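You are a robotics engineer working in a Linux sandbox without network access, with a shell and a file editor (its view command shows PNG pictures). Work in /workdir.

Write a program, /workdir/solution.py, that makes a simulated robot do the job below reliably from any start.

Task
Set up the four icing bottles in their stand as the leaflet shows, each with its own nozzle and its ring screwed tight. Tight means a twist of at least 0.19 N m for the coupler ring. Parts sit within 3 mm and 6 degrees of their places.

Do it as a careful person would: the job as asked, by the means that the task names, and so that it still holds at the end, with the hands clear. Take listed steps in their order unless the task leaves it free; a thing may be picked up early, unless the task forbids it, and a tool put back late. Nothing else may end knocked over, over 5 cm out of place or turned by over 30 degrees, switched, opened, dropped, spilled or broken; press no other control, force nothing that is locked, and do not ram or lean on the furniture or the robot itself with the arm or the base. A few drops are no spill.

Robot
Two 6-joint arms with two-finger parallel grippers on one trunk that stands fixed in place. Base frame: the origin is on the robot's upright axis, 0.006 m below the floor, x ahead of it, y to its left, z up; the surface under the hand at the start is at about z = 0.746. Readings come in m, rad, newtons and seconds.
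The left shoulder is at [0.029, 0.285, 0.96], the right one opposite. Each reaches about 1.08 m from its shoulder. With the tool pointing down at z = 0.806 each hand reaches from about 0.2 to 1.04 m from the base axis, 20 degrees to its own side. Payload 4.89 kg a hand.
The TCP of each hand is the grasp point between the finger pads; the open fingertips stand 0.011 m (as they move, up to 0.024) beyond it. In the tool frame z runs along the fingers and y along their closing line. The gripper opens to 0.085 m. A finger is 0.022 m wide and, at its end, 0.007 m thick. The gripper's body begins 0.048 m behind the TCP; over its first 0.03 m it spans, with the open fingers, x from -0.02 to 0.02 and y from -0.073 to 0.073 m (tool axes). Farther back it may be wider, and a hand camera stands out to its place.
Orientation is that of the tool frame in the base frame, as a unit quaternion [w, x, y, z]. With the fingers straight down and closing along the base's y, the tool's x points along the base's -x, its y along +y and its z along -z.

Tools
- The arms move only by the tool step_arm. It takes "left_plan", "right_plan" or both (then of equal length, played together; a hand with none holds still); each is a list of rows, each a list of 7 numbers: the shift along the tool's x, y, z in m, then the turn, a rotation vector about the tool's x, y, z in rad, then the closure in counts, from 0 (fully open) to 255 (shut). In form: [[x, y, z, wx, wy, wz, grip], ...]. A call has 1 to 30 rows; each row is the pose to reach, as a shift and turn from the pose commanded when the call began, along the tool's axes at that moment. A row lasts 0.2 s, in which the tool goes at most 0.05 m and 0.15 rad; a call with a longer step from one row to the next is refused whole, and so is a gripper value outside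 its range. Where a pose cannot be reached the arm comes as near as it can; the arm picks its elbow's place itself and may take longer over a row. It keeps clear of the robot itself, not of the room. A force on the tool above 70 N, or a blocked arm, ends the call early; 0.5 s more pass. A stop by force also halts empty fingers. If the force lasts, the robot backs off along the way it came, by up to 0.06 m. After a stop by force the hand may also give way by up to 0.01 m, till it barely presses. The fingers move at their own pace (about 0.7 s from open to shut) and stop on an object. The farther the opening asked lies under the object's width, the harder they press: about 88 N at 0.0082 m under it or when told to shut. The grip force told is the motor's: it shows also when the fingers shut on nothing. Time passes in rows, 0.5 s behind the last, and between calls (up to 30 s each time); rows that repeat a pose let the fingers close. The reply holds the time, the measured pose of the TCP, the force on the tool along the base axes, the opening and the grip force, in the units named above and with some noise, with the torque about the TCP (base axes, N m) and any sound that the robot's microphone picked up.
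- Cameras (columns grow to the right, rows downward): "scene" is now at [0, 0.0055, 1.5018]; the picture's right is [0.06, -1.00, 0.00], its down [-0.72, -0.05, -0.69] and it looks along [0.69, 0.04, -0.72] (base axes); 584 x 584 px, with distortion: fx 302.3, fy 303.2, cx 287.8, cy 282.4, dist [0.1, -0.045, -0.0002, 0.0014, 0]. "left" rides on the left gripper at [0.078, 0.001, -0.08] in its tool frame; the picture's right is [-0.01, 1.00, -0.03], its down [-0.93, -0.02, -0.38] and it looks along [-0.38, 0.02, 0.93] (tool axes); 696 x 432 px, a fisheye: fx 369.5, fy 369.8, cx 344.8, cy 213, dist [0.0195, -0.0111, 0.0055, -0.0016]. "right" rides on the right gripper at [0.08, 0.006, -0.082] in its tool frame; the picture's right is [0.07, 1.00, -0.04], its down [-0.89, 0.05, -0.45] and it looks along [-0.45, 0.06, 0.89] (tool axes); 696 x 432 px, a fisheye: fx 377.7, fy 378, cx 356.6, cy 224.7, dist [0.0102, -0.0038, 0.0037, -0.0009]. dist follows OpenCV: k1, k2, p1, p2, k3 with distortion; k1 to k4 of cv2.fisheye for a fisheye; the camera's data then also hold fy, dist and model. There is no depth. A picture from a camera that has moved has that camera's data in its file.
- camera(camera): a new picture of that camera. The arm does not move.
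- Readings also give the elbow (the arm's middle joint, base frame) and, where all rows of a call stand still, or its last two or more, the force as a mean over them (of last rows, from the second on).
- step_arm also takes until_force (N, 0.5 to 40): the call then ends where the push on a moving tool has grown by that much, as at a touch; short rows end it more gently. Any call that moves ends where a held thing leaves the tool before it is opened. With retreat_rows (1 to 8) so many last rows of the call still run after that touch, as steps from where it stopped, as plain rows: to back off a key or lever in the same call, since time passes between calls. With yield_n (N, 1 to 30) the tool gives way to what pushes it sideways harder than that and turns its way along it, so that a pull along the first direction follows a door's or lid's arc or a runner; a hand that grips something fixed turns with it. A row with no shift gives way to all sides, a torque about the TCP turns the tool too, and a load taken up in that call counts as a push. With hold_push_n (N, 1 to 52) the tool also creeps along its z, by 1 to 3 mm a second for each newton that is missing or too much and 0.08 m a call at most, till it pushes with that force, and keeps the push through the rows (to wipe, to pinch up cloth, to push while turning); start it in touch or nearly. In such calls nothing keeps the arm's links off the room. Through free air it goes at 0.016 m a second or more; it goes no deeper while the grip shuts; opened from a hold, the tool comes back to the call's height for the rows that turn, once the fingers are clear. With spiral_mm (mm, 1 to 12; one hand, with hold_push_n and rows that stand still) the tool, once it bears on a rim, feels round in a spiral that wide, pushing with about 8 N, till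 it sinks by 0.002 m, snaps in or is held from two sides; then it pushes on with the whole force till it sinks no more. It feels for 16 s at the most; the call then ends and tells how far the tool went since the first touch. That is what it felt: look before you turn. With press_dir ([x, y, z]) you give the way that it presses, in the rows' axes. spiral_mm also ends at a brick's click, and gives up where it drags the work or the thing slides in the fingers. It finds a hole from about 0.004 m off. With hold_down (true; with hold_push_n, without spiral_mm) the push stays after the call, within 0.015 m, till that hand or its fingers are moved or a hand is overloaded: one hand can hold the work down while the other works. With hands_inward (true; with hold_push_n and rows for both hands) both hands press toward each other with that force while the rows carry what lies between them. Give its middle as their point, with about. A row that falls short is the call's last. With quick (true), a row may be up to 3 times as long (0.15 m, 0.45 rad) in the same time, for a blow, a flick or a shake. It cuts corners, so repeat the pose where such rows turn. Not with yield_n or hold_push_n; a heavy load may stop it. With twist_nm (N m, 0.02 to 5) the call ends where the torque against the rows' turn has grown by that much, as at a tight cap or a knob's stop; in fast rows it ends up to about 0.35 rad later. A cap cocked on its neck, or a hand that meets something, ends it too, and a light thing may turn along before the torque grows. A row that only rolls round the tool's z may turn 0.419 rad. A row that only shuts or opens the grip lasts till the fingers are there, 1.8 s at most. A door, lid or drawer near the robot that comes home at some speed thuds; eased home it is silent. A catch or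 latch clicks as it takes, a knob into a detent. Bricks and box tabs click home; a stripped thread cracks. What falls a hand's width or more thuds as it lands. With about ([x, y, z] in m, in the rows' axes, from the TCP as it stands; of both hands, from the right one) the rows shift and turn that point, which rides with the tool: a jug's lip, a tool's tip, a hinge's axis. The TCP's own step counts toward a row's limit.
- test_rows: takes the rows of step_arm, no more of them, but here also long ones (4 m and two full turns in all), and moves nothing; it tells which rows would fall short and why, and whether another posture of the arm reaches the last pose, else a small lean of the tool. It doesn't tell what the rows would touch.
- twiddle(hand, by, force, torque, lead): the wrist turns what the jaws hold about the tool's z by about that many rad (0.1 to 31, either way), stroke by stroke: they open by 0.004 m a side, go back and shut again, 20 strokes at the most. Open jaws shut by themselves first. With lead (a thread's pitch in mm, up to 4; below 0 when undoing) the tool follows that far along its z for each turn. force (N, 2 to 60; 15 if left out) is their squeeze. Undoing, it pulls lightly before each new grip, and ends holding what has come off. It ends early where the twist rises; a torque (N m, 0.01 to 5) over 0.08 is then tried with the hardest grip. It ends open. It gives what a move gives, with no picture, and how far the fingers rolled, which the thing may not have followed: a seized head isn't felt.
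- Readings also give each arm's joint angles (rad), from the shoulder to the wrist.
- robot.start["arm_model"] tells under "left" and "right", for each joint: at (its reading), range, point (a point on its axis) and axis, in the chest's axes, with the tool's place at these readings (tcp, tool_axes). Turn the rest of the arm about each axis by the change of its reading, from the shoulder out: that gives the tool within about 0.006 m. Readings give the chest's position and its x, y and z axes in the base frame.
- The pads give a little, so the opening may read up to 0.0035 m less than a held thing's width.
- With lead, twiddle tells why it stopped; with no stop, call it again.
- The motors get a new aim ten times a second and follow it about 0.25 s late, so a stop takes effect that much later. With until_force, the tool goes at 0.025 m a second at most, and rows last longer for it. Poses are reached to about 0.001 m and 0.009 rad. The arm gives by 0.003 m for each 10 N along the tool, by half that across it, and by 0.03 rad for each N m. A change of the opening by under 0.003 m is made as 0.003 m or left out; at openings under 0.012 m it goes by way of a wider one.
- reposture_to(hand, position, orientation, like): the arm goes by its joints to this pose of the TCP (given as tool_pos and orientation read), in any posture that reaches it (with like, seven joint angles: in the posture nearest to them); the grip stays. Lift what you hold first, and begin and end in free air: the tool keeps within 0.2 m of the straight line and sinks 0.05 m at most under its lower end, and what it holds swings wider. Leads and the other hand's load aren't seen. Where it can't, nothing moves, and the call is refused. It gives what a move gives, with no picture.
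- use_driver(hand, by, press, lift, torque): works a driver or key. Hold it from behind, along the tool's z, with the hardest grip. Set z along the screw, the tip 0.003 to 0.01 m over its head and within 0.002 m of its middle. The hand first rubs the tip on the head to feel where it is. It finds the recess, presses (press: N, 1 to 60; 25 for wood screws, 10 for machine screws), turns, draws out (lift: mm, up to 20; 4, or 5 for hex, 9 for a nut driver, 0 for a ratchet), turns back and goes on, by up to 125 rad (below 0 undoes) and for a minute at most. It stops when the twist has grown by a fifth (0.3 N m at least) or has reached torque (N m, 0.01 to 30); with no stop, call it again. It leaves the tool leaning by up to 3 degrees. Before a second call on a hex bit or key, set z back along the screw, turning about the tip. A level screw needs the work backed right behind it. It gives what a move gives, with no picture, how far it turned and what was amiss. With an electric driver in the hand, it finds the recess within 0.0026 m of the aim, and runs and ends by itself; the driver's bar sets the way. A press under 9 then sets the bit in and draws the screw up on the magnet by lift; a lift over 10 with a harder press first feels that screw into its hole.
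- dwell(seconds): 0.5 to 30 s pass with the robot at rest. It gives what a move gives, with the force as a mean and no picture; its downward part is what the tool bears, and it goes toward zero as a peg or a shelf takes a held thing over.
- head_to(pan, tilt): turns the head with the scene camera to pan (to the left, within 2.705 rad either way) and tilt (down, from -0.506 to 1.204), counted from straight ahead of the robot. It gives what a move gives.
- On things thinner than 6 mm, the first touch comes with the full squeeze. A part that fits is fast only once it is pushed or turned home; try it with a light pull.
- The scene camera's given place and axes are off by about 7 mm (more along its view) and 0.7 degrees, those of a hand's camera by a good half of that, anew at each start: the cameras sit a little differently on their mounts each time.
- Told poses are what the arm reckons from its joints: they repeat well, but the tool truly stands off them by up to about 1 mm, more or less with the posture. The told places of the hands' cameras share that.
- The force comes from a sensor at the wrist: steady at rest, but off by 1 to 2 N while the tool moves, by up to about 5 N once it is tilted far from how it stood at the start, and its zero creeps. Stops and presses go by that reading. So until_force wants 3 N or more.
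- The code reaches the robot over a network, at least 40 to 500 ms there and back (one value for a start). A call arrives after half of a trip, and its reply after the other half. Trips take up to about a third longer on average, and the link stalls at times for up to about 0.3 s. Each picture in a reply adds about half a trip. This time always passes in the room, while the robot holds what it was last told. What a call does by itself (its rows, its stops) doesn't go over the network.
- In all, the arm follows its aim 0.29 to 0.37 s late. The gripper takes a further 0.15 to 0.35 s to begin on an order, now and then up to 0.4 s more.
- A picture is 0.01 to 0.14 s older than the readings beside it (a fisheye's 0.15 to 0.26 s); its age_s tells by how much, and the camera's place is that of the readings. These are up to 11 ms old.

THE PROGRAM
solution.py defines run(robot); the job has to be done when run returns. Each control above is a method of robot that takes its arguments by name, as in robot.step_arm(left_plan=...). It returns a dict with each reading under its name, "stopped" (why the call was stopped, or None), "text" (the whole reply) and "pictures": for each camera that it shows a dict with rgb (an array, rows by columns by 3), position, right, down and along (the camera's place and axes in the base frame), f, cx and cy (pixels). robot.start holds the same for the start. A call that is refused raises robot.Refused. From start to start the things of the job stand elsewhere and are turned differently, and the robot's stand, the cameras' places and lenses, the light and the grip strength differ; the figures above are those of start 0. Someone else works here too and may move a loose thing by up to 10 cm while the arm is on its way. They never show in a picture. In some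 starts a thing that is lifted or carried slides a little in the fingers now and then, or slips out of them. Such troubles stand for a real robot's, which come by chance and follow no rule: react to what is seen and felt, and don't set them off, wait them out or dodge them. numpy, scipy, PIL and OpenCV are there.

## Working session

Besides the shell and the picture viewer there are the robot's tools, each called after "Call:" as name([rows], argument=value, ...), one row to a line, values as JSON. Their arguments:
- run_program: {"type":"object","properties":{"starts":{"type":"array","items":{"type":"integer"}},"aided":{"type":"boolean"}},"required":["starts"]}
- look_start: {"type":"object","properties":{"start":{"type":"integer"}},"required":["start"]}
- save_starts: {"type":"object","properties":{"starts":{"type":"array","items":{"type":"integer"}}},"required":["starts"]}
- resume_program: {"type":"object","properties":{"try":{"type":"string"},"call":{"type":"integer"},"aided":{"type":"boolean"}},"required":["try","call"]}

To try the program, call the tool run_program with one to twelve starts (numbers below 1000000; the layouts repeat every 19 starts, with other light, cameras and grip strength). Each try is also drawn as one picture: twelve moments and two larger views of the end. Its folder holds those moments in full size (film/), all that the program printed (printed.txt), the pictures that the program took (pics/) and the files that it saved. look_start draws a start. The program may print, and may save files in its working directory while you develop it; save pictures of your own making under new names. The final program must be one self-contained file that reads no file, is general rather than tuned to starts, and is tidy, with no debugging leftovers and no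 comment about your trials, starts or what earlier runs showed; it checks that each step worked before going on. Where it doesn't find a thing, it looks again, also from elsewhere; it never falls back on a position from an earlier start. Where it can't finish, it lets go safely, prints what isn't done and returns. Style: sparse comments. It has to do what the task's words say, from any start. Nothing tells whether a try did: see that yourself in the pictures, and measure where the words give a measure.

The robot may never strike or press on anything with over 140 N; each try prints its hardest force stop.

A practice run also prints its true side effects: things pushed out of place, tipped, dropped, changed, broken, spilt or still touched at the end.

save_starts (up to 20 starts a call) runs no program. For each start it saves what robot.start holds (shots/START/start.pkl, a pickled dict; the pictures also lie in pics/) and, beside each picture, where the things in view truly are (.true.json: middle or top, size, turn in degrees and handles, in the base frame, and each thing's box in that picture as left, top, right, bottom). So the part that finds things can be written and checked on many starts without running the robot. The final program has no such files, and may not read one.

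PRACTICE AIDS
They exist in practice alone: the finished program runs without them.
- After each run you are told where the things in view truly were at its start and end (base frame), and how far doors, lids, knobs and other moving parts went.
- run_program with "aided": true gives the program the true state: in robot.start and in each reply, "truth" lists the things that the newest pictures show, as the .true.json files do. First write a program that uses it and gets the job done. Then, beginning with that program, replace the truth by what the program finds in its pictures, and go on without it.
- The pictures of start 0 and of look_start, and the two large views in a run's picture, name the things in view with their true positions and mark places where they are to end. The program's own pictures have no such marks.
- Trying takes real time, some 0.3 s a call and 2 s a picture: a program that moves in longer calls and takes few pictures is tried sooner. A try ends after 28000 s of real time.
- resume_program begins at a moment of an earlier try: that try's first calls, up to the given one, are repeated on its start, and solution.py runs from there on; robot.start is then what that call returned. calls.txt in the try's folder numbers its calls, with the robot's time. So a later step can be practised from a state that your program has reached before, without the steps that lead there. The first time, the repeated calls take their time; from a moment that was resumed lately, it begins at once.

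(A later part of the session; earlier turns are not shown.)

```bash
cd /workdir && cat dev/p5_parts.py dev/p6_arm.py
```

```text
# Finding and measuring the parts

def leanings(*rings):
    """Directions in rings round the upright, each given as (tilt in degrees, number)."""
    return vec(*[np.cos(np.radians(tilt)) * UP + np.sin(np.radians(tilt)) * level(2 * np.pi * k / n)
                 for tilt, n in rings for k in range(n)])


def posed(shape, middle, axis):
    return Pose(middle - axis * shape.height / 2, swing(UP, axis))


def middle_of(shape, pose):
    return pose.p + pose.axis * shape.height / 2


def turned_in_place(shape, pose, R):
    return Pose(middle_of(shape, pose), pose.R @ R).backed(shape.height / 2)


def best_fit(fits):
    return max(fits, key=lambda fit: np.mean(fit[1]))


def edge_scores(shape, views, middles, axes):
    """How well the views' edges bear out the shape, for each middle and each axis."""
    spots, normals = shape.templates
    bins = (np.angle(normals) * 8 / np.pi + 32.5).astype(np.float32)
    total, weight = np.zeros((len(middles), len(axes))), np.zeros(len(middles))
    for view in views:
        centre = view.project(middles)
        seen = np.flatnonzero(view.shows(centre, 10) & (norm(view.eye - middles) < 0.55))
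        toward = view.eye - middles[seen]
        worth = np.clip((0.6 - norm(toward)) / 0.3, 0, 1)
        toward, centre = unit(toward), centre[seen] @ (1, 1j)
        slopes = np.stack([view.project(middles[seen] + 1e-3 * d) @ (1, 1j) - centre for d in np.eye(3)], 1) * 1e3
        for k, axis in enumerate(axes):
            cos = np.clip(toward @ axis, -1, 1)
            row = np.round(np.degrees(np.arccos(cos)) / TEMPLATE_STEP).astype(int)
            scale = (slopes * unit(axis - cos[:, None] * toward)).sum(1).astype(np.complex64)
            pixels = centre.astype(np.complex64)[:, None] + scale[:, None] * spots[row] + (0.5 + 0.5j)
            u, v = (np.clip(c, 0, n - 1).astype(np.int32) for c, n in zip((pixels.real, pixels.imag), view.size))
            direction = (bins[row] + np.angle(scale)[:, None] * np.float32(8 / np.pi)).astype(np.int32) & 7
            total[seen, k] += worth * view.edges.take((v * int(view.size[0]) + u) * 8 + direction).mean(1)
        weight[seen] += worth
    return total / (weight[:, None] + 0.5)


def fit_part(shape, views, guess, shift=0.004, tilt=0.15, reaches=(5, 4, 3, 2, 2), hidden=None):
    """The pose near the guess that lays the shape's outline on edges, and the share of it that lies on them."""
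    views = [view for view in views if view.shows(view.project(guess.place(shape.surface))).mean() > 0.25]
    if not views:
        return guess, 0.0

    def pose_of(x):
        return turned_in_place(shape, guess, turn(x[3:])).shifted(x[:3])

    def outlines(x):
        pose = pose_of(x)
        found = [shape.outline(pose, view.eye) for view in views]
        if hidden:
            found = [(*o[:3], o[3] & ~hidden(o[0], view.eye)) for o, view in zip(found, views)]
        return list(zip(views, found))

    x, support = fit_edges(outlines, np.zeros(6), np.r_[np.ones(3) * shift, tilt, tilt, 0.2], reaches)
    return pose_of(x), support[:, 0].sum() / max(support[:, 1].sum(), 30)


def locate(shape, views, guess, reach=(0.004, 0.004, 0.004), lean=16, trust=0.03, **options):
    """Like fit_part, for a guess that may be further off."""
    middles = middle_of(shape, guess) + vec(*itertools.product(*(np.arange(-r, r + 1e-4, 0.002) for r in reach)))
    axes = leanings((0, 1), *[(tilt, tilt) for tilt in range(8, lean + 1, 8)]) @ guess.R.T
    scores = edge_scores(shape, views, middles, axes)
    starts = [guess] + [Pose(middles[scores[:, k].argmax()] - axes[k] * shape.height / 2, swing(guess.axis, axes[k]) @ guess.R)
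                        for k in np.argsort(-scores.max(0))[:3]]
    fits = [fit_part(shape, views, start, **options) for start in starts]
    return max(fits, key=lambda fit: fit[1] + trust * (fit is fits[0]))


def fit_stack(parts, views, hider):
    """The shift that lays these parts, as one, on edges, and the share of each one's outline that then lies on them."""
    outlines = []
    for part, view in itertools.product(parts, views):
        points, tangents, sign, used = part.shape.outline(part.pose, view.eye)
        outlines.append((view, points, tangents, sign, used & ~hider(part)(points, view.eye)))
    ways = np.eye(3) if len(views) > 1 else frame_along(unit(parts[-1].middle - views[0].eye))[:, :2]
    fits = [fit_edges(lambda x: [(view, (points + ways @ x, *rest)) for view, points, *rest in outlines],
                      start @ ways, np.full(ways.shape[1], 0.003), (4, 3, 2, 2))
            for start in 0.002 * leanings((0, 1), (90, 4), (180, 1))]
    x, support = max(fits, key=lambda fit: fit[1][:, 0].sum())
    found, shown = support.reshape(len(parts), -1, 2).sum(1).T
    return ways @ x, found / np.maximum(shown, 12)


def held_pose(part, view, expected):
    """Where a part is in the fingers. One picture tells depth badly, so a slide is taken to be mostly downward."""
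    steady, tipped = (locate(part.shape, [view], expected, vec(0.006, 0.006, 0.01), lean, 0.08, shift=0.001, tilt=tilt)
                      for lean, tilt in ((0, 0.001), (16, 0.1)))
    pose, support = tipped if tipped[1] > steady[1] + 0.08 else steady
    if support < 0.45:
        return expected
    pivot = expected.place(part.waist * UP)
    across = unit(np.cross(view.tool.R[:, 1], pivot - view.eye))
    seen = (pose.place(part.waist * UP) - pivot) @ across
    way = across + 5 * across[2] * UP
    tip = rotvec(swing(expected.axis, pose.axis))
    log("in hand", seen * 1e3, np.degrees(tip @ view.tool.R), support)
    return Pose(pivot + (abs(seen) > 0.0012) * seen * way / (way @ across),
                turn(tip * (norm(tip) > 0.04)) @ expected.R).backed(part.waist)


def colour_of(views, shape, pose, hidden=None):
    """A part's colour, against the white of the stand."""
    points = pose.place(np.outer(np.linspace(0.15, 0.65, 6) * shape.height, UP))
    samples = []
    for view in views:
        across = 0.4 * shape.radius * frame_along(unit(view.eye - pose.p))[:, :2].T
        spots = (points[:, None] + np.vstack([across, -across])).reshape(-1, 3)
        pixels = view.project(spots[~hidden(spots, view.eye)] if hidden else spots)
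        samples.append(view.sample(pixels)[view.shows(pixels)] / view.white)
    samples = np.vstack(samples)
    return np.median(samples, 0) if len(samples) else np.ones(3)


def proposals(shape, views, ground, axes, count, least):
    """The likeliest poses of the shape when it rests on these points."""
    rest = -((shape.surface - shape.height / 2 * UP) @ np.array([swing(UP, a)[2] for a in axes]).T).min(0).round(3)
    scores = np.empty((len(ground), len(axes)))
    for height in np.unique(rest):
        scores[:, rest == height] = edge_scores(shape, views, ground + height * UP, axes[rest == height])
    best, found = scores.max(1), []
    while len(found) < count and best.max() > least:
        i = best.argmax()
        k = scores[i].argmax()
        found.append(posed(shape, ground[i] + rest[k] * UP, axes[k]))
        best[norm(ground[:, :2] - ground[i, :2]) < shape.radius] = 0
    return found


def tint_mismatch(seen, expected):
    seen, expected = seen + 0.01, vec(*expected) + 0.01
    return np.hypot(norm(seen / seen.sum() - expected / expected.sum()) / 0.045, np.log(seen.sum() / expected.sum()) / 0.3)


class Part:
    """A bottle, nozzle or ring. Its pose has the middle of its base as origin; unless `known`, that is only a guess.

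    The hand looks at it from `hover` short of the grasp and brings it to `clearing` over its seat. It may first touch
    at `entry`; if it bears higher than `snag`, the hand feels round by `feel` mm.
    """
    lookalikes, clarity = [(0, 0, 0)], 0.53

    def __init__(self, tint, shape):
        self.tint, self.shape = tint, shape
        self.pose = self.last_seen = None
        self.known = self.seated = False

    def __str__(self):
        return f"the {self.tint} {type(self).__name__.lower()}"

    @property
    def middle(self):
        return middle_of(self.shape, self.pose)

    @property
    def done(self):
        return self.seated

    def distance(self, points):
        return self.shape.distance(self.pose.local(points))

    def hides(self, points, eye):
        return self.shape.hides(self.pose.local(points), self.pose.local(eye), 0.0005)

    def shows_colour(self, views, hidden):
        return tint_mismatch(colour_of(views, self.shape, self.pose, hidden), TINTS[self.tint]) < 4.5

    def rest_at(self, pose):
        if pose.tilt < 0.06:
            pose = Pose(middle_of(self.shape, pose) - self.shape.height / 2 * UP, swing(pose.axis, UP) @ pose.R)
        self.pose, self.known = pose, True

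    def lose(self):
        self.last_seen, self.known, self.seated = self.middle, False, False


class Bottle(Part):
    rough, resting, lookalikes = ANY_BOTTLE, leanings((0, 1), (90, 60)), np.outer((0, 0.52, 1.05), UP)
    width, waist, lying, clarity = 0.042, 0.072, 90, 0.6
    hover, clearing, entry, snag, feel = 0.075, 0.046, 0.028, 0.015, 4


class Nozzle(Part):
    rough, resting = ANY_CONE, leanings((0, 1), (86, 30), (103, 30))
    width, waist, lying = 0.0225, 0.01, 102
    hover, clearing, entry, snag, feel = 0.05, 0.042, 0.01, 0.003, 4


class Ring(Part):
    rough, resting, lookalikes = RING, leanings((0, 1), (25, 8), (90, 20), (180, 1)), [(0, 0, 0), (np.pi, 0, 0)]
    width, waist, lying = 0.036, 0.01, 90
    hover, clearing, entry, snag, feel = 0.05, 0.062, 0.045, 0.003, 2
    tight = False

    @property
    def done(self):
        return self.seated and self.tight


def recognise(parts, views, ground, others):
    """Finds loose parts of one kind that rest on the ground points, clear of the others; returns those it found."""
    kind, claims = type(parts[0]), []
    for guess in proposals(kind.rough, views, ground, kind.resting, len(parts) + 6, 0.4):
        if any(other.distance(middle_of(kind.rough, guess)[None])[0] < 0.004 for other in others):
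            continue
        tint, fits = colour_of(views, kind.rough, guess), {}
        for part in parts:
            mismatch = tint_mismatch(tint, TINTS[part.tint])
            if mismatch > 3.3:
                continue
            if part.shape not in fits:
                fits[part.shape] = best_fit(locate(part.shape, views, turned_in_place(kind.rough, guess, turn(by)))
                                            for by in kind.lookalikes)
            pose, support = fits[part.shape]
            moved = 0.03 if part.pose is None else min(norm(pose.p - part.pose.p), 0.04)
            if support > kind.clarity:
                claims.append((support - 0.01 * mismatch ** 2 - moved, part, pose))
    found = []
    for _, part, pose in sorted(claims, key=lambda claim: -claim[0]):
        middle = middle_of(part.shape, pose)[None]
        if part not in found and all(other.distance(middle)[0] > 0.006 for other in found + others):
            part.rest_at(pose)
            found.append(part)
    return found


# The arms

UPPER_ARM, FOREARM, WRIST_SIDE, WRIST_LINK, HAND_LENGTH = 0.425, 0.392, 0.134, 0.1, 0.242
ARM_RADII = (0.05, 0.055, 0.055, 0.06, 0.07) + (0.07, 0.065, 0.06, 0.06, 0.06, 0.06, 0.07, 0.08) + (0.08,) * 6
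ROLL_LIMIT, BEND_LIMIT = 2.95, 4.65
TRUNK = vec(0, 0, 0.4), vec(0.165, 0.5, 0.425)
OPEN, SQUEEZE = 0.085, 0.0045


class Stuck(Exception):
    """A step cannot be done."""


class Missing(Stuck):
    """A part cannot be found."""


def fingertip(opening):
    """How far the fingertips stand beyond the TCP."""
    return np.sqrt(0.0575 ** 2 - (opening / 2 - 0.0057) ** 2) - 0.033


def counts(opening):
    return float(np.interp(opening, (0, 0.0083, 0.0182, 0.0323, 0.0452, 0.0584, 0.0723, 0.085),
                           (255, 230, 200, 160, 120, 80, 40, 0)))


def finger_parts(opening):
    """Pad and linkage of the finger on +y, as balls (x, y, z, radius) in the tool's axes."""
    y, z = opening * 500, fingertip(opening) * 1000
    rim = [(0, 0), (3.5, 0), (7, 0), (7, 3), (10, 6)] + [(13.5, d) for d in (6, 10, 14, 19, 25, 31)] \
        + [(0, d) for d in (4, 9, 15, 22, 30, 37)]
    pad = [(x, y + out, z - back, 0) for x in np.linspace(-11, 11, 7) for out, back in rim]
    links = [(x, *at, 7) for x in (-12.5, 0, 12.5) for at in np.linspace((y + 7.5, z - 44.5), (13, -77), 6)]
    links += [(x, y + 17, z - 49, 7) for x in (-7, 7)]
    links += [(x, *at, 8) for x in (-10, 10) for at in np.linspace((y + 25, z - 53), (62, -72 - y / 3), 5)]
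    return vec(*pad) / 1000, vec(*links) / 1000


PALM = vec(*[(x, y, -58, 10) for x in (-8, 8) for y in (-12, 0, 12)], (0, 25, -80, 19), (0, -25, -80, 19),
           (0, 0, -118, 38), (0, 0, -150, 38), (0, 0, -190, 42), (0, 0, -242, 45), (0, 0, -270, 45), (52, 0, -115, 12),
           *[(-45, y, z, 15) for y in (-7, 7) for z in (-94, -113)]) / 1000


class Posture:
    """How an arm stands for a pose of its tool."""

    def __init__(self, arm, tool):
        centre = tool.p - HAND_LENGTH * tool.axis - arm.base
        self.bearing = heading(centre) + arm.sign * np.arcsin(min(1, WRIST_SIDE / norm(centre[:2])))
        M = yawed(-self.bearing) @ tool.R @ DOWN
        self.pitch, self.lean = np.arctan2(M[0, 2], M[2, 2]), -np.arcsin(np.clip(M[1, 2], -1, 1))
        self.roll = np.arctan2(M[1, 0], M[1, 1])
        out, side = level(self.bearing), arm.sign * level(self.bearing + np.pi / 2)
        link = np.cos(self.pitch) * out - np.sin(self.pitch) * UP
        wrist = centre - WRIST_LINK * link + WRIST_SIDE * side
        self.span = np.hypot(wrist @ out, wrist[2])
        lift = np.arctan2(wrist[2], wrist @ out) + np.arccos(np.clip(
            (UPPER_ARM ** 2 + self.span ** 2 - FOREARM ** 2) / (2 * UPPER_ARM * self.span), -1, 1))
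        elbow = UPPER_ARM * (np.cos(lift) * out + np.sin(lift) * UP)
        self.forearm = arm.base + np.linspace(wrist, elbow, 8)
        joints = [centre - k * link for k in (0.04, 0.08, 0.11)] + [wrist - 0.065 * side, wrist - 0.02 * side]
        upper_arm = arm.base - WRIST_SIDE * side + np.linspace(elbow, 0, 6)
        self.balls = np.c_[np.vstack([arm.base + np.array(joints), self.forearm, upper_arm]), ARM_RADII]
        bend = np.pi - np.arctan2((wrist - elbow) @ out, (elbow - wrist)[2]) - self.pitch
        self.excess = vec(*(max(low - value, value - high, 0) for low, value, high in (
            (0.24, self.span, UPPER_ARM + FOREARM - 0.008), (-ROLL_LIMIT, self.roll, ROLL_LIMIT), (-1, bend, BEND_LIMIT),
            (-1.2, arm.sign * self.lean, 0.97), (-1.75, self.pitch, 1.3), (0.2, centre @ out, np.inf))))

    @property
    def angles(self):
        return vec(self.bearing, self.pitch, self.lean, self.roll)

    @property
    def strain(self):
        return (max(0, self.span - 0.78) / 0.03) ** 2 + (max(0, abs(self.lean) - 0.8) / 0.4) ** 2 \
            + (max(0, abs(self.roll) - 1.6) / 1.5) ** 2


def from_angles(bearing, pitch, lean, roll):
    return yawed(bearing) @ turn([0, pitch, 0]) @ turn([lean, 0, 0]) @ yawed(roll) @ DOWN


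def eased(length, step):
    """Fractions of a move, row by row, with a soft start and end."""
    n = int(np.ceil(length / step))
    speeds = np.r_[0.35, 0.7, np.ones(n - 2), 0.7, 0.35] if n > 2 else np.r_[0.5, np.ones(max(n - 1, 0)), 0.5]
    return np.cumsum(speeds) / speeds.sum()


class Link:
    """The robot and its latest readings."""

    def __init__(self, robot):
        self.robot, self.state = robot, dict(robot.start)

    def call(self, name, **arguments):
        try:
            reply = getattr(self.robot, name)(**arguments)
        except self.robot.Refused as refusal:
            raise Stuck(f"{name} was refused: {refusal}") from refusal
        self.state.update(reply)
        log_text(reply)
        return reply


class Arm:
    def __init__(self, link, side):
        self.link, self.side, self.sign = link, side, 1 if side == "left" else -1
        self.base = vec(*link.state["arm_model"][side]["point"][0]) + link.state["chest position"]
        self.mount, self.white = np.zeros(6), 200.0
        view = View(link.state["pictures"][side], self.mount)
        self.told_camera = self.tool.inverse() @ Pose(view.eye, view.axes)
        self.asked = OPEN
        self.load = self.held = None

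    def reading(self, name):
        return np.array(self.link.state[f"{self.side}_{name}"], float)

    @property
    def tool(self):
        return Pose(self.reading("tool_pos"), Rotation.from_quat(np.roll(self.reading("orientation"), -1)).as_matrix())

    @property
    def opening(self):
        return float(np.clip(self.reading("grip_width"), 0, OPEN))

    @property
    def gripping(self):
        return self.opening > self.asked + 0.0012 and self.reading("finger_force") > 5

    @property
    def camera(self):
        return self.told_camera @ Pose(self.mount[:3], turn(self.mount[3:]))

    def hand_balls(self, opening):
        finger = np.vstack(finger_parts(opening))
        return np.vstack([finger, finger * (1, -1, 1, 1), PALM, [*self.camera.backed(0.014).p, 0.023]])

    def bulk(self, tool):
        """The whole arm as a few large balls."""
        hand = self.hand_balls(OPEN)
        hand = np.vstack([hand[hand[:, 3] > 0.011], [(0, y, -0.025, 0.045) for y in (-0.04, 0.04)]])
        return np.vstack([Posture(self, tool).balls, np.c_[tool.place(hand[:, :3]), hand[:, 3]]])

    def picture(self):
        """A picture of the hand's camera, with what the fingers hide marked."""
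        view = View(self.link.call("camera", camera=self.side)["pictures"][self.side], self.mount, self.white)
        view.tool = Pose(view.told_eye, view.told_axes) @ self.told_camera.inverse()
        for balls, mirror in itertools.product(finger_parts(self.opening), (1, -1)):
            points = np.vstack([balls[:, :3] + balls[:, 3:] * d for d in np.vstack([np.eye(3), -np.eye(3)])])
            view.block(view.tool.place(points * (1, mirror, 1)), 5 if self.mount.any() else 22)
        return view

    def check_load(self):
        if self.load and not self.gripping:
            part, self.load = self.load, None
            part.last_seen, part.pose, part.known = self.tool.p, None, False
            self.line(self.tool.shifted(0.06 * UP))
            raise Stuck(f"{part} slipped out of the fingers")

    def follow(self, poses, **options):
        """Takes the tool through these poses, a row each; returns why it stopped, if it did."""
        while poses:
            start, rows = self.tool, []
            for pose in poses[:30]:
                step = start.inverse() @ pose
                if norm(rotvec(step.R)) > 2.8:
                    break
                rows.append([*map(float, step.p), *map(float, rotvec(step.R)), counts(self.asked)])
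            last, poses = poses[len(rows) - 1], poses[len(rows):]
            stopped = self.link.call("step_arm", **{f"{self.side}_plan": rows}, **options)["stopped"]
            self.check_load()
            if stopped:
                return stopped
            if norm(last.p - self.tool.p) > 0.008 or norm(rotvec(last.R.T @ self.tool.R)) > 0.06:
                return "it fell short"
        return None

    def line(self, goal, step=0.03, rest=1, **options):
        """A straight move, for short ways and small turns."""
        start = self.tool
        spin = rotvec(start.R.T @ goal.R)
        parts = eased(max(norm(goal.p - start.p), norm(spin) * step / 0.08), step)
        return self.follow([Pose(start.p + s * (goal.p - start.p), start.R @ turn(s * spin)) for s in parts]
                           + [goal] * rest, **options)

    def roll_to(self, goal):
        """Rolls the tool to the goal's orientation, the way round that the wrist allows."""
        start = self.tool
        by = Posture(self, start).roll - Posture(self, goal).roll
        return self.follow([start.spun(s * by) for s in eased(abs(by), 0.13)]) or self.line(goal)

    def settle(self, goal, **options):
        if norm(goal.p - self.tool.p) > 0.0003 or norm(rotvec(self.tool.R.T @ goal.R)) > 0.004:
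            return self.line(goal, **options)
        return None

    def feel_in(self):
        """Presses the load down and feels round till it sinks."""
        rows = [[0, 0, 0, 0, 0, 0, counts(self.asked)]] * 3
        self.link.call("step_arm", **{f"{self.side}_plan": rows}, hold_push_n=6, spiral_mm=self.load.feel,
                       press_dir=[float(c) for c in -self.tool.R[2]])
        log("feel", self.link.state["stopped"], self.tool.p, self.link.state["text"].split("head pan")[-1])
        self.check_load()

    def grip(self, opening):
        self.asked = opening
        self.link.call("step_arm", **{f"{self.side}_plan": [[0, 0, 0, 0, 0, 0, counts(opening)]] * 2})
```

```bash
cd /workdir && cat dev/p7_world.py dev/p8_plan.py dev/z_rec.py
```

```text
# What is known of the table, and the ways through it

class World:
    def __init__(self, arms):
        self.arms, self.table = arms, TABLE_GUESS
        self.stand = self.pan = self.leaflet = self.wall = None
        self.parts, self.scenes, self.mishaps = [], [], []
        self.unknown_below = 0.14
        self.doubt = 0.035

    def distance(self, points, skip=()):
        """Distance from each point to the nearest thing."""
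        d = points[:, 2] - self.table - self.unknown_below * (points[:, 0] > 0.25)
        q = self.wall.local(points)
        d = np.minimum(d, -q[:, 1] - self.doubt)
        d = np.minimum(d, prism_distance(q[:, 1] + TABLE_WIDTH + 0.02, q[:, 2], -1, 0.09))
        d = np.minimum(d, box_distance(points, *TRUNK))
        q = self.leaflet.local(points)
        d = np.minimum(d, 0.2 - q[:, 0])
        face = np.maximum(0.437 * q[:, 2] - 0.899 * q[:, 0], np.abs(q[:, 1]) - 0.21)
        d = np.minimum(d, np.maximum(face, q[:, 2] - 0.27) - self.doubt)
        low = np.flatnonzero(points[:, 2] < self.table + 0.3)
        points, near = points[low], d[low]
        if self.stand not in skip:
            near = np.minimum(near, box_distance(self.stand.local(points), (0, 0, -0.02), (0.15, 0.05, 0.02)))
        if self.pan is not None:
            q = self.pan.local(points)
            z, edge = q[:, 2] + PAN_RIM, box_distance(q[:, :2], 0, PAN_HALF - 0.012) - 0.012
            peg = norm(q[:, None, :2] - PEGS).min(1) - 0.0075
            for sideways, top in ((edge, PAN_FLOOR), (np.abs(edge + 0.003) - 0.003, PAN_RIM), (peg, PEG_TOP),
                                  (box_distance(q[:, :2], MAT_AT, MAT_HALF), PAN_RIM)):
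                near = np.minimum(near, prism_distance(sideways, z, -1, top))
        for part in self.parts:
            if part.pose is not None and part not in skip:
                close = norm(points - part.middle) < 0.2
                near[close] = np.minimum(near[close], part.distance(points[close]))
        d[low] = near
        return d

    def floor(self, points):
        """Height of whatever level surface lies under each point."""
        z = np.full(points.shape[:-1], self.table)
        if self.pan is not None:
            x, y, _ = np.moveaxis(self.pan.local(points), -1, 0)
            z = z + np.where(within(x, y, MAT_AT, MAT_HALF), PAN_RIM, PAN_FLOOR * within(x, y, (0, 0), PAN_HALF))
        x, y, _ = np.moveaxis(self.stand.local(points), -1, 0)
        return np.where(within(x, y, (0, 0), (0.15, 0.05)), self.stand.p[2], z)

    def on_table(self, points, margin):
        across = self.wall.local(points)[:, 1]
        return (across < -margin) & (across > margin - TABLE_WIDTH) & (self.leaflet.local(points)[:, 0] < 0.2 - margin)

    def ground(self, points):
        """Points at every height at which a part may rest there."""
        points = points[self.on_table(points, 0.01)]
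        points[:, 2] = self.floor(points) + 0.001
        uneven = box_distance(self.pan.local(points)[:, :2], 0, PAN_HALF) < 0.02
        return np.vstack([points[~uneven]] + [points[uneven] * (1, 1, 0) + (self.table + z) * UP
                                              for z in (0.002, 0.008, PAN_RIM)])

    def free_spots(self, part):
        """A few places on the bare table with room round them, near the middle between the arms."""
        spots = grid((0.42, 0.8), (-0.35, 0.35), 0.02) + self.table * UP
        round_about = np.vstack([r * leanings((90, 12)) for r in (0.02, 0.045, 0.07)]) + 0.01 * UP
        room = self.distance((spots[:, None] + round_about).reshape(-1, 3), (part,)).reshape(len(spots), -1).min(1)
        spots, found = spots[(room > 0.009) & self.plain(spots)], []
        while len(spots) and len(found) < 4:
            found.append(spots[(norm(spots[:, :2] - (0.55, 0)) + 0.5 * norm(spots - part.middle)).argmin()])
            spots = spots[norm(spots - found[-1]) > 0.1]
        return found

    def plain(self, spots):
        """Where the head's last picture shows no edge of anything nearby."""
        scene = self.scenes[-1]
        pixels = scene.project(spots[:, None] + grid((-0.03, 0.03), (-0.03, 0.03), 0.01))
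        return scene.sample(pixels, scene.edges.max(-1)).max(1) < 0.5

    def move_stand(self, stand):
        change = stand @ self.stand.inverse()
        for part in self.parts:
            if part.seated:
                part.pose = change @ part.pose
        self.stand = stand

    def hider(self, *seen):
        """A test of which points are hidden from an eye by the stand or by parts other than these."""
        def hidden(points, eye):
            out = box_distance(self.stand.local(points), (0, 0, -0.021), (0.15, 0.05, 0.02)) < 0
            for part in self.parts:
                if part.known and part not in seen:
                    behind = norm(np.cross(unit(points - eye), part.middle - eye)) < 0.6 * part.shape.height + 0.012
                    if behind.any():
                        out[behind] |= part.hides(points[behind], eye)
            return out

        return hidden

    def rest(self, arm):
        y = min(0.45, self.wall.place(vec(-0.25, -0.27, 0))[1]) if arm.side == "left" else -0.55
        return Pose([0.42, y, self.table + 0.27], DOWN)

    def gaps(self, arm, tools, opening, skip=(), load=None, alone=False):
        """Least gap to anything at each pose of the tool, -1 where it is out of reach; alone: the other arm rests."""
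        hand = arm.hand_balls(opening)
        bulk = hand[hand[:, 3] > 0.011]
        # Fingertips may come close to things; the rest of the arm keeps further off.
        hand[:, 3] += np.where(hand[:, 3] > 0.011, 0.005, 0)
        if load is not None:
            hand = np.vstack([hand, load])
        other = next(a for a in self.arms if a is not arm)
        others = other.bulk(self.rest(other) if alone else other.tool)
        gaps = np.full(len(tools), -1.0)
        postures = [(i, Posture(arm, tool)) for i, tool in enumerate(tools)]
        leeway = 1.2 * Posture(arm, arm.tool).excess
        postures = [(i, posture) for i, posture in postures if np.all(posture.excess <= leeway)]
        for first in range(0, len(postures), 100):
            batch = postures[first:first + 100]
            balls = np.array([np.vstack([np.c_[tools[i].place(hand[:, :3]), hand[:, 3]], p.balls + (0, 0, 0, 0.01)])
                              for i, p in batch])
            least = (self.distance(balls[..., :3].reshape(-1, 3), skip).reshape(len(batch), -1) - balls[..., 3]).min(1)
            for (i, posture), own, gap in zip(batch, balls, least):
                own = own[own[:, 3] > 0.012]
                apart = (norm(own[:, None, :3] - others[:, :3]) - own[:, 3:] - others[:, 3]).min() - 0.02
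                front = own[:len(bulk)][bulk[:, 2] > -0.16]
                folded = (norm(front[:, None, :3] - posture.forearm) - front[:, 3:]).min() - 0.055
                gaps[i] = min(gap, apart, max(folded, 0.03) if folded > 0 else folded)
        return gaps

    def route(self, arm, goal, opening):
        """Rows of a clear way to the goal, as low as will do, or None."""
        start = arm.tool
        first, last = Posture(arm, start).angles, Posture(arm, goal).angles
        load, skip = None, (arm.load,)
        if arm.load:
            load = np.pad(arm.held.place(arm.load.shape.surface), ((0, 0), (0, 1)))
        ends = self.gaps(arm, [start, goal], opening, skip, load)
        pace = 0.75 if arm.load else 1.0

        def leg(a, b, s0, s1):
            spin = np.abs(last - first) * (s1 - s0)
            length = max(norm(b - a), (np.hypot(spin[1] + spin[3], spin[2]) + spin[0]) * 0.045 / 0.14)
            if length < 0.001:
                return []
            return [Pose(a + s * (b - a), from_angles(*(first + (s0 + s * (s1 - s0)) * (last - first))))
                    for s in eased(length, 0.045 * pace)]

        def via(p, height, inward):
            return vec(*(p - inward * unit(p - arm.base))[:2], max(p[2], height))

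        low, high = sorted((start.p[2], goal.p[2]))
        options = [(low, 0)] + [(high + rise, inward) for rise in (0, 0.03, 0.06, 0.1, 0.15, 0.22)
                                for inward in (0, 0.04, 0.1)]
        best = -np.inf, None
        for height, inward in options:
            a, b = via(start.p, height, inward), via(goal.p, height, inward)
            rows = leg(start.p, a, 0, 0) + leg(a, b, 0, 1) + leg(b, goal.p, 1, 1) + [goal]
            halves = [Pose((u.p + v.p) / 2, u.R @ turn(rotvec(u.R.T @ v.R) / 2)) for u, v in zip([start] + rows, rows)]
            way = np.array([pose.p for pose in rows + halves])
            need = np.minimum(0.022, np.minimum(ends[0] + 0.2 * norm(way - start.p), ends[1] + 0.2 * norm(way - goal.p)))
            spare = (self.gaps(arm, rows + halves, opening, skip, load) - need).min()
            if spare > -0.003:
                return rows
            best = max(best, (spare, rows), key=lambda option: option[0])
        return best[1] if best[0] > -0.01 else None

    def viewpoints(self, arm, target, distance, tilts):
        """Clear poses of the tool from which its camera looks at the target, from as near the distance as may be."""
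        turns = [yawed(bearing) @ turn([0, -tilt, 0]) @ DOWN
                 for tilt in tilts for bearing in np.radians(np.arange(-180, 180, 30))]
        found = []
        for more in (0, 0.03, 0.07):
            tools = [Pose(target - R @ (arm.camera.p + (distance + more) * arm.camera.axis), R) for R in turns]
            clear = self.gaps(arm, tools, OPEN) > 0.015
            found += [tool for tool, ok in zip(tools, clear) if ok and Posture(arm, tool).strain < 1]
            turns = [R for R, ok in zip(turns, clear) if not ok]
        return found

    def coverage(self, arm, points, wanted, distance):
        """Poses of the tool that between them show each point from so many clearly different sides."""
        targets = [points.mean(0)]
        while norm(points[:, None] - targets).min(1).max() > 0.11:
            far = points[norm(points[:, None] - targets).min(1).argmax()]
            targets.append(far + 0.05 * unit(targets[0] - far))
        tools = [tool for target in targets for tool in self.viewpoints(arm, target, distance, (-0.1, 0.25))]
        if not tools:
            return []
        cameras = [tool @ arm.camera for tool in tools]
        x, y, z = np.moveaxis([camera.local(points) for camera in cameras], -1, 0)
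        lines = np.array([camera.p - points for camera in cameras])
        worth = (np.abs(x) < z) * (y > -0.55 * z) * (y < 0.25 * z) * np.clip(2.2 - norm(lines) / distance, 0, 1)
        need, novelty, chosen = np.full(len(points), float(wanted)), np.ones(worth.shape), []
        while len(chosen) < 12:
            gain = np.minimum(worth * novelty, need)
            best = (gain * (0.3 + need / wanted)).sum(1).argmax()
            if chosen and gain[best].mean() < 0.12:
                break
            need -= gain[best]
            apart = np.clip(norm(unit(lines) - unit(lines[best])) / 0.5, 0, 1)
            novelty = np.minimum(novelty, np.where(worth[best] > 0, apart, 1))
            chosen.append(tools[best])
        return chosen


# Choosing a hand and a grasp

RETREAT, STROKE, STROKE_ROWS = 0.06, 0.9, 30
Grasp = namedtuple("Grasp", "pose width cost lean")
Plan = namedtuple("Plan", "cost arm grasp width opening spin goal")


def grasps(part):
    """Poses of the tool in the part's axes. A level hand has no room at the stand, so its load goes in with a lean."""
    bottle = isinstance(part, Bottle)
    angles = (15, 30, 45, 60, 75, 90) + (() if bottle else (120, 135) if isinstance(part, Ring) else (82, 105))
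    for degrees in (0, *angles, *np.negative(angles)):
        slant, side = np.radians(abs(degrees)), np.sign(degrees)
        R = turn([0, side * slant, 0]) @ DOWN
        lean = side * np.radians(78 - abs(degrees)) if isinstance(part, Nozzle) and 78 < abs(degrees) <= 90 else 0
        holds = [(0.072 - 0.011 * min(slant, 1), 0.012, 0)] if bottle else \
            [(0.01, 0.0055, 0), (0.014, 0.0055, 1), (0.0177, 0.0055, 2)] + [(0.01, 0.0035, 1.5)] * int(slant > 1)
        for height, depth, cost in holds:
            # On a low part the pads' lowest corner stays 7 mm under the place where they touch.
            if not bottle and degrees == 0:
                depth = 0.007
            margin = 0.011 if bottle or degrees == 0 else (0.007 - depth * abs(np.cos(slant))) / np.sin(slant)
            width = 2 * part.shape.radius_at(height - 0.005) if isinstance(part, Nozzle) else part.width
            touch = vec(side * (margin - 0.011), 0, fingertip(width) - depth)
            yield Grasp(Pose(height * UP - R @ touch, R), width, cost + 4 * abs(lean), lean)
    if isinstance(part, Nozzle):
        for side in (1, -1):
            R, length = turn([side * np.pi / 2, 0, 0]), part.shape.height
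            yield Grasp(Pose(length / 2 * UP - R[:, 2] * (fingertip(length) - 0.001), R), length, 4, 0)


def awkwardness(arm, tools):
    costs = np.full(len(tools), np.inf)
    for i, tool in enumerate(tools):
        posture = tool.axis[2] < 0.05 and Posture(arm, tool)
        if posture and not posture.excess.any():
            costs[i] = (np.pi - tool.tilt) ** 2 + posture.strain
    return costs


def passage_costs(world, arm, part, tools, width, opening, rise):
    """How awkward it is to reach each pose with open fingers, close them and lift by rise; inf where it won't do."""
    costs = awkwardness(arm, tools)
    for failed in world.mishaps:
        unlike = [np.abs(np.abs(failed.R.T @ tool.R) - np.eye(3)).max() / 0.4 + norm(failed.p - tool.p) / 0.15 for tool in tools]
        costs += 3 * np.exp(-np.square(unlike))
    checks = [(width, 0, 0), (opening, 0, 0), (opening, 0.004, 0), (opening, 0.012, 0), (opening, 0.027, 0),
              (opening, part.hover, 0), (width, 0, rise / 2), (width, 0, rise)]
    for span, back, up in checks:
        left = np.flatnonzero(np.isfinite(costs))
        if len(left):
            gaps = world.gaps(arm, [tools[i].backed(back).shifted(up * UP) for i in left], span, (part,), alone=True)
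            costs[left] += np.where(gaps > 0.0003, 0.002 / (np.abs(gaps) + 0.001), np.inf)
    return costs


def leaning(part, goal, lean):
    return goal @ Pose(part.shape.radius * abs(lean) * UP, turn([0, lean, 0])) if goal.tilt < 0.1 else goal


def plan_move(world, part, goals, favoured):
    """The easiest way to take a part to one of these poses, or None."""
    spins = np.radians(np.arange(0, 360, 90 if isinstance(part, Bottle) else 10))
    lowest = np.cross(part.pose.axis, UP) @ part.pose.R
    if not isinstance(part, Bottle) and norm(lowest) > 0.01:
        spins = spins + heading(lowest)
    options, plans = [], []
    for grasp, arm in itertools.product(grasps(part), world.arms):
        picks = [part.pose.spun(spin) @ grasp.pose for spin in spins]
        places = [leaning(part, goal, grasp.lean) @ grasp.pose for goal in goals]
        extra = grasp.cost + 1.5 * (arm is not favoured)
        least = extra + awkwardness(arm, picks).min() + min((np.pi - tool.tilt) ** 2 for tool in places)
        options += [(least + more, extra + more, grasp, arm, picks, places, slack) for slack, more in ((0.013, 0), (0.007, 1.2))]
    for least, extra, grasp, arm, picks, places, slack in sorted(options, key=lambda option: option[0]):
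        if len(plans) == 10 or least >= min([np.inf] + [plan.cost for plan in plans]):
            break
        pick_costs = extra + passage_costs(world, arm, part, picks, grasp.width, grasp.width + slack, 0.03)
        if np.isinf(pick_costs.min()):
            continue
        place_costs = passage_costs(world, arm, part, places, grasp.width, grasp.width + 0.012, part.clearing)
        turning = norm(np.array([Posture(arm, tool).angles for tool in picks])[:, None]
                       - [Posture(arm, tool).angles for tool in places])
        costs = pick_costs[:, None] + place_costs + 0.1 * turning
        i, j = np.unravel_index(costs.argmin(), costs.shape)
        if np.isfinite(costs[i, j]):
            plans.append(Plan(costs[i, j], arm, grasp.pose, grasp.width, grasp.width + slack, spins[i],
                              leaning(part, goals[j], grasp.lean)))
    return min(plans, key=lambda plan: plan.cost, default=None)


def landings(world, part, tilts):
    """Poses in which the part may be set down on the bare table."""
    turns = [yawed(a) @ turn([0, np.radians(tilt), 0]) for tilt in tilts for a in np.radians(np.arange(0, 360, 30))]
    found = [Pose(spot - (part.shape.surface @ R[2]).min() * UP, R) for spot in world.free_spots(part) for R in turns]
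    if not found:
        raise Stuck(f"there is no room for {part}")
    return found


def plan_relay(world, part, favoured):
    """A move to the bare table, upright if it can be, for a part that cannot go straight to its place."""
    return (plan_move(world, part, landings(world, part, (0,)), favoured)
            or plan_move(world, part, landings(world, part, (part.lying,)), favoured))


def plan_landing(world, arm):
    goals = landings(world, arm.load, (0, arm.load.lying, -arm.load.lying))
    costs = passage_costs(world, arm, arm.load, [goal @ arm.held.inverse() for goal in goals],
                          arm.opening, arm.opening + 0.012, arm.load.clearing)
    if not np.isfinite(costs).any():
        raise Stuck(f"there is no room for {arm.load}")
    return goals[(costs + [goal.tilt for goal in goals]).argmin()]


def plan_turning(world, ring, favoured):
    """The easiest way to take a seated ring from straight above."""
    grasp, width, *_ = next(grasps(ring))
    spins, plans = np.radians(np.arange(0, 360, 15)), []
    for arm in world.arms:
        tools = [ring.pose.spun(spin) @ grasp for spin in spins]
        costs = passage_costs(world, arm, ring, tools, width, width + 0.013, RETREAT + 0.01) + (arm is not favoured)
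        costs += sum(awkwardness(arm, [tool.spun(k * STROKE / 3) for tool in tools]) for k in (1, 2, 3)) / 3
        costs += [0.2 * norm(rotvec(arm.tool.R.T @ tool.R)) for tool in tools]
        plans.append(Plan(costs.min(), arm, grasp, width, width + 0.013, spins[costs.argmin()], None))
    best = min(plans, key=lambda plan: plan.cost)
    return best if np.isfinite(best.cost) else None


# ---- dev-only recorder
import pickle, time, traceback
class Rec:
    def __init__(s, robot):
        s.r = robot; s.start = robot.start; s.Refused = robot.Refused; s.log = []; s.lines = []
    def __getattr__(s, name):
        def f(**kw):
            try:
                r = getattr(s.r, name)(**kw)
            except s.Refused as e:
                s.log.append((name, kw, dict(refused=str(e)), '')); raise
            q = dict(r)
            if 'pictures' in q:
                q['pictures'] = {k: dict(v, rgb=cv2.imencode('.png', v['rgb'])[1]) for k, v in q['pictures'].items()}
            s.log.append((name, kw, q, ''))
            return r
        return f
_run = run
_print = print
def log(*a):
    REC.lines.append('[%d] ' % len(REC.log) + ' '.join('%.3f' % x if isinstance(x, float) else str(x.round(4 if np.abs(x).max() < 1.3 else 1)) if isinstance(x, np.ndarray) else str(x) for x in a))
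def log_text(reply):
    for l in reply.get('text', '').split('\n'):
        if l and not l.startswith(('left_', 'right_', 'chest', 'head', 't:', 'left joints', 'right joints', 'fingers rolled', 'strokes', 'the left tool went', 'the right tool went', 'taken')) and not any(k in l for k in ('as much as was asked', 'twist at the wrist', 'torque grew', 'bears again')): log('TEXT', l[:200])
def print(*a):
    log('PRINT', *a); _print(*a)
import inspect
CASES = []
_SH = {id(BOTTLE): 'BOTTLE', id(RING): 'RING', **{id(v): f'CONES["{k}"]' for k, v in CONES.items()}}
def _hook(fn):
    def g(shape, views, guess, *a, **k):
        r = fn(shape, views, guess, *a, **k); fr = inspect.currentframe().f_back
        while fr.f_code.co_name in ('held_pose', '<genexpr>'): fr = fr.f_back
        part = fr.f_locals.get('part') or fr.f_locals.get('ring') or (fr.f_code.co_name == 'see_load' and fr.f_locals['arm'].load)
        if 'self' in fr.f_locals and part:
            CASES.append(dict(call=len(REC.log), n=len(views), where=fr.f_code.co_name, shape=_SH[id(shape)], guess=(guess.p, guess.R), fit=(r[0].p, r[0].R), support=r[1], truth=REC.log[-1][2].get('truth'),
                stand=(JOB.world.stand.p, JOB.world.stand.R), parts=[p.pose and (p.pose.p, p.pose.R) for p in JOB.world.parts], k=JOB.world.parts.index(part)))
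        return r
    return g
fit_part = _hook(fit_part); locate = _hook(locate)
_init = Job.__init__
def _keep(self, robot):
    global JOB
    JOB = self; _init(self, robot)
Job.__init__ = _keep
def run(robot):
    global REC
    np.set_printoptions(precision=4, suppress=True, linewidth=170)
    REC = Rec(robot); t0 = time.time()
    try:
        _run(REC)
    except Exception:
        print(traceback.format_exc())
    finally:
        log('cpu %.0f wall %.0f' % (time.process_time(), time.time() - t0))
        open('log.txt', 'w').write('\n'.join(REC.lines) + '\n')
        pickle.dump(CASES, open('cases.pkl', 'wb'))
        for k in range(0, len(REC.log), 150):
            pickle.dump(REC.log[k:k + 150], open('log%02d.pkl' % (k // 150), 'wb'))
        pickle.dump(dict(start=robot.start, log=[], kept=dict(mounts={a.side: a.mount for a in JOB.arms}, whites={a.side: a.white for a in JOB.arms})), open('rec.pkl', 'wb'))
```

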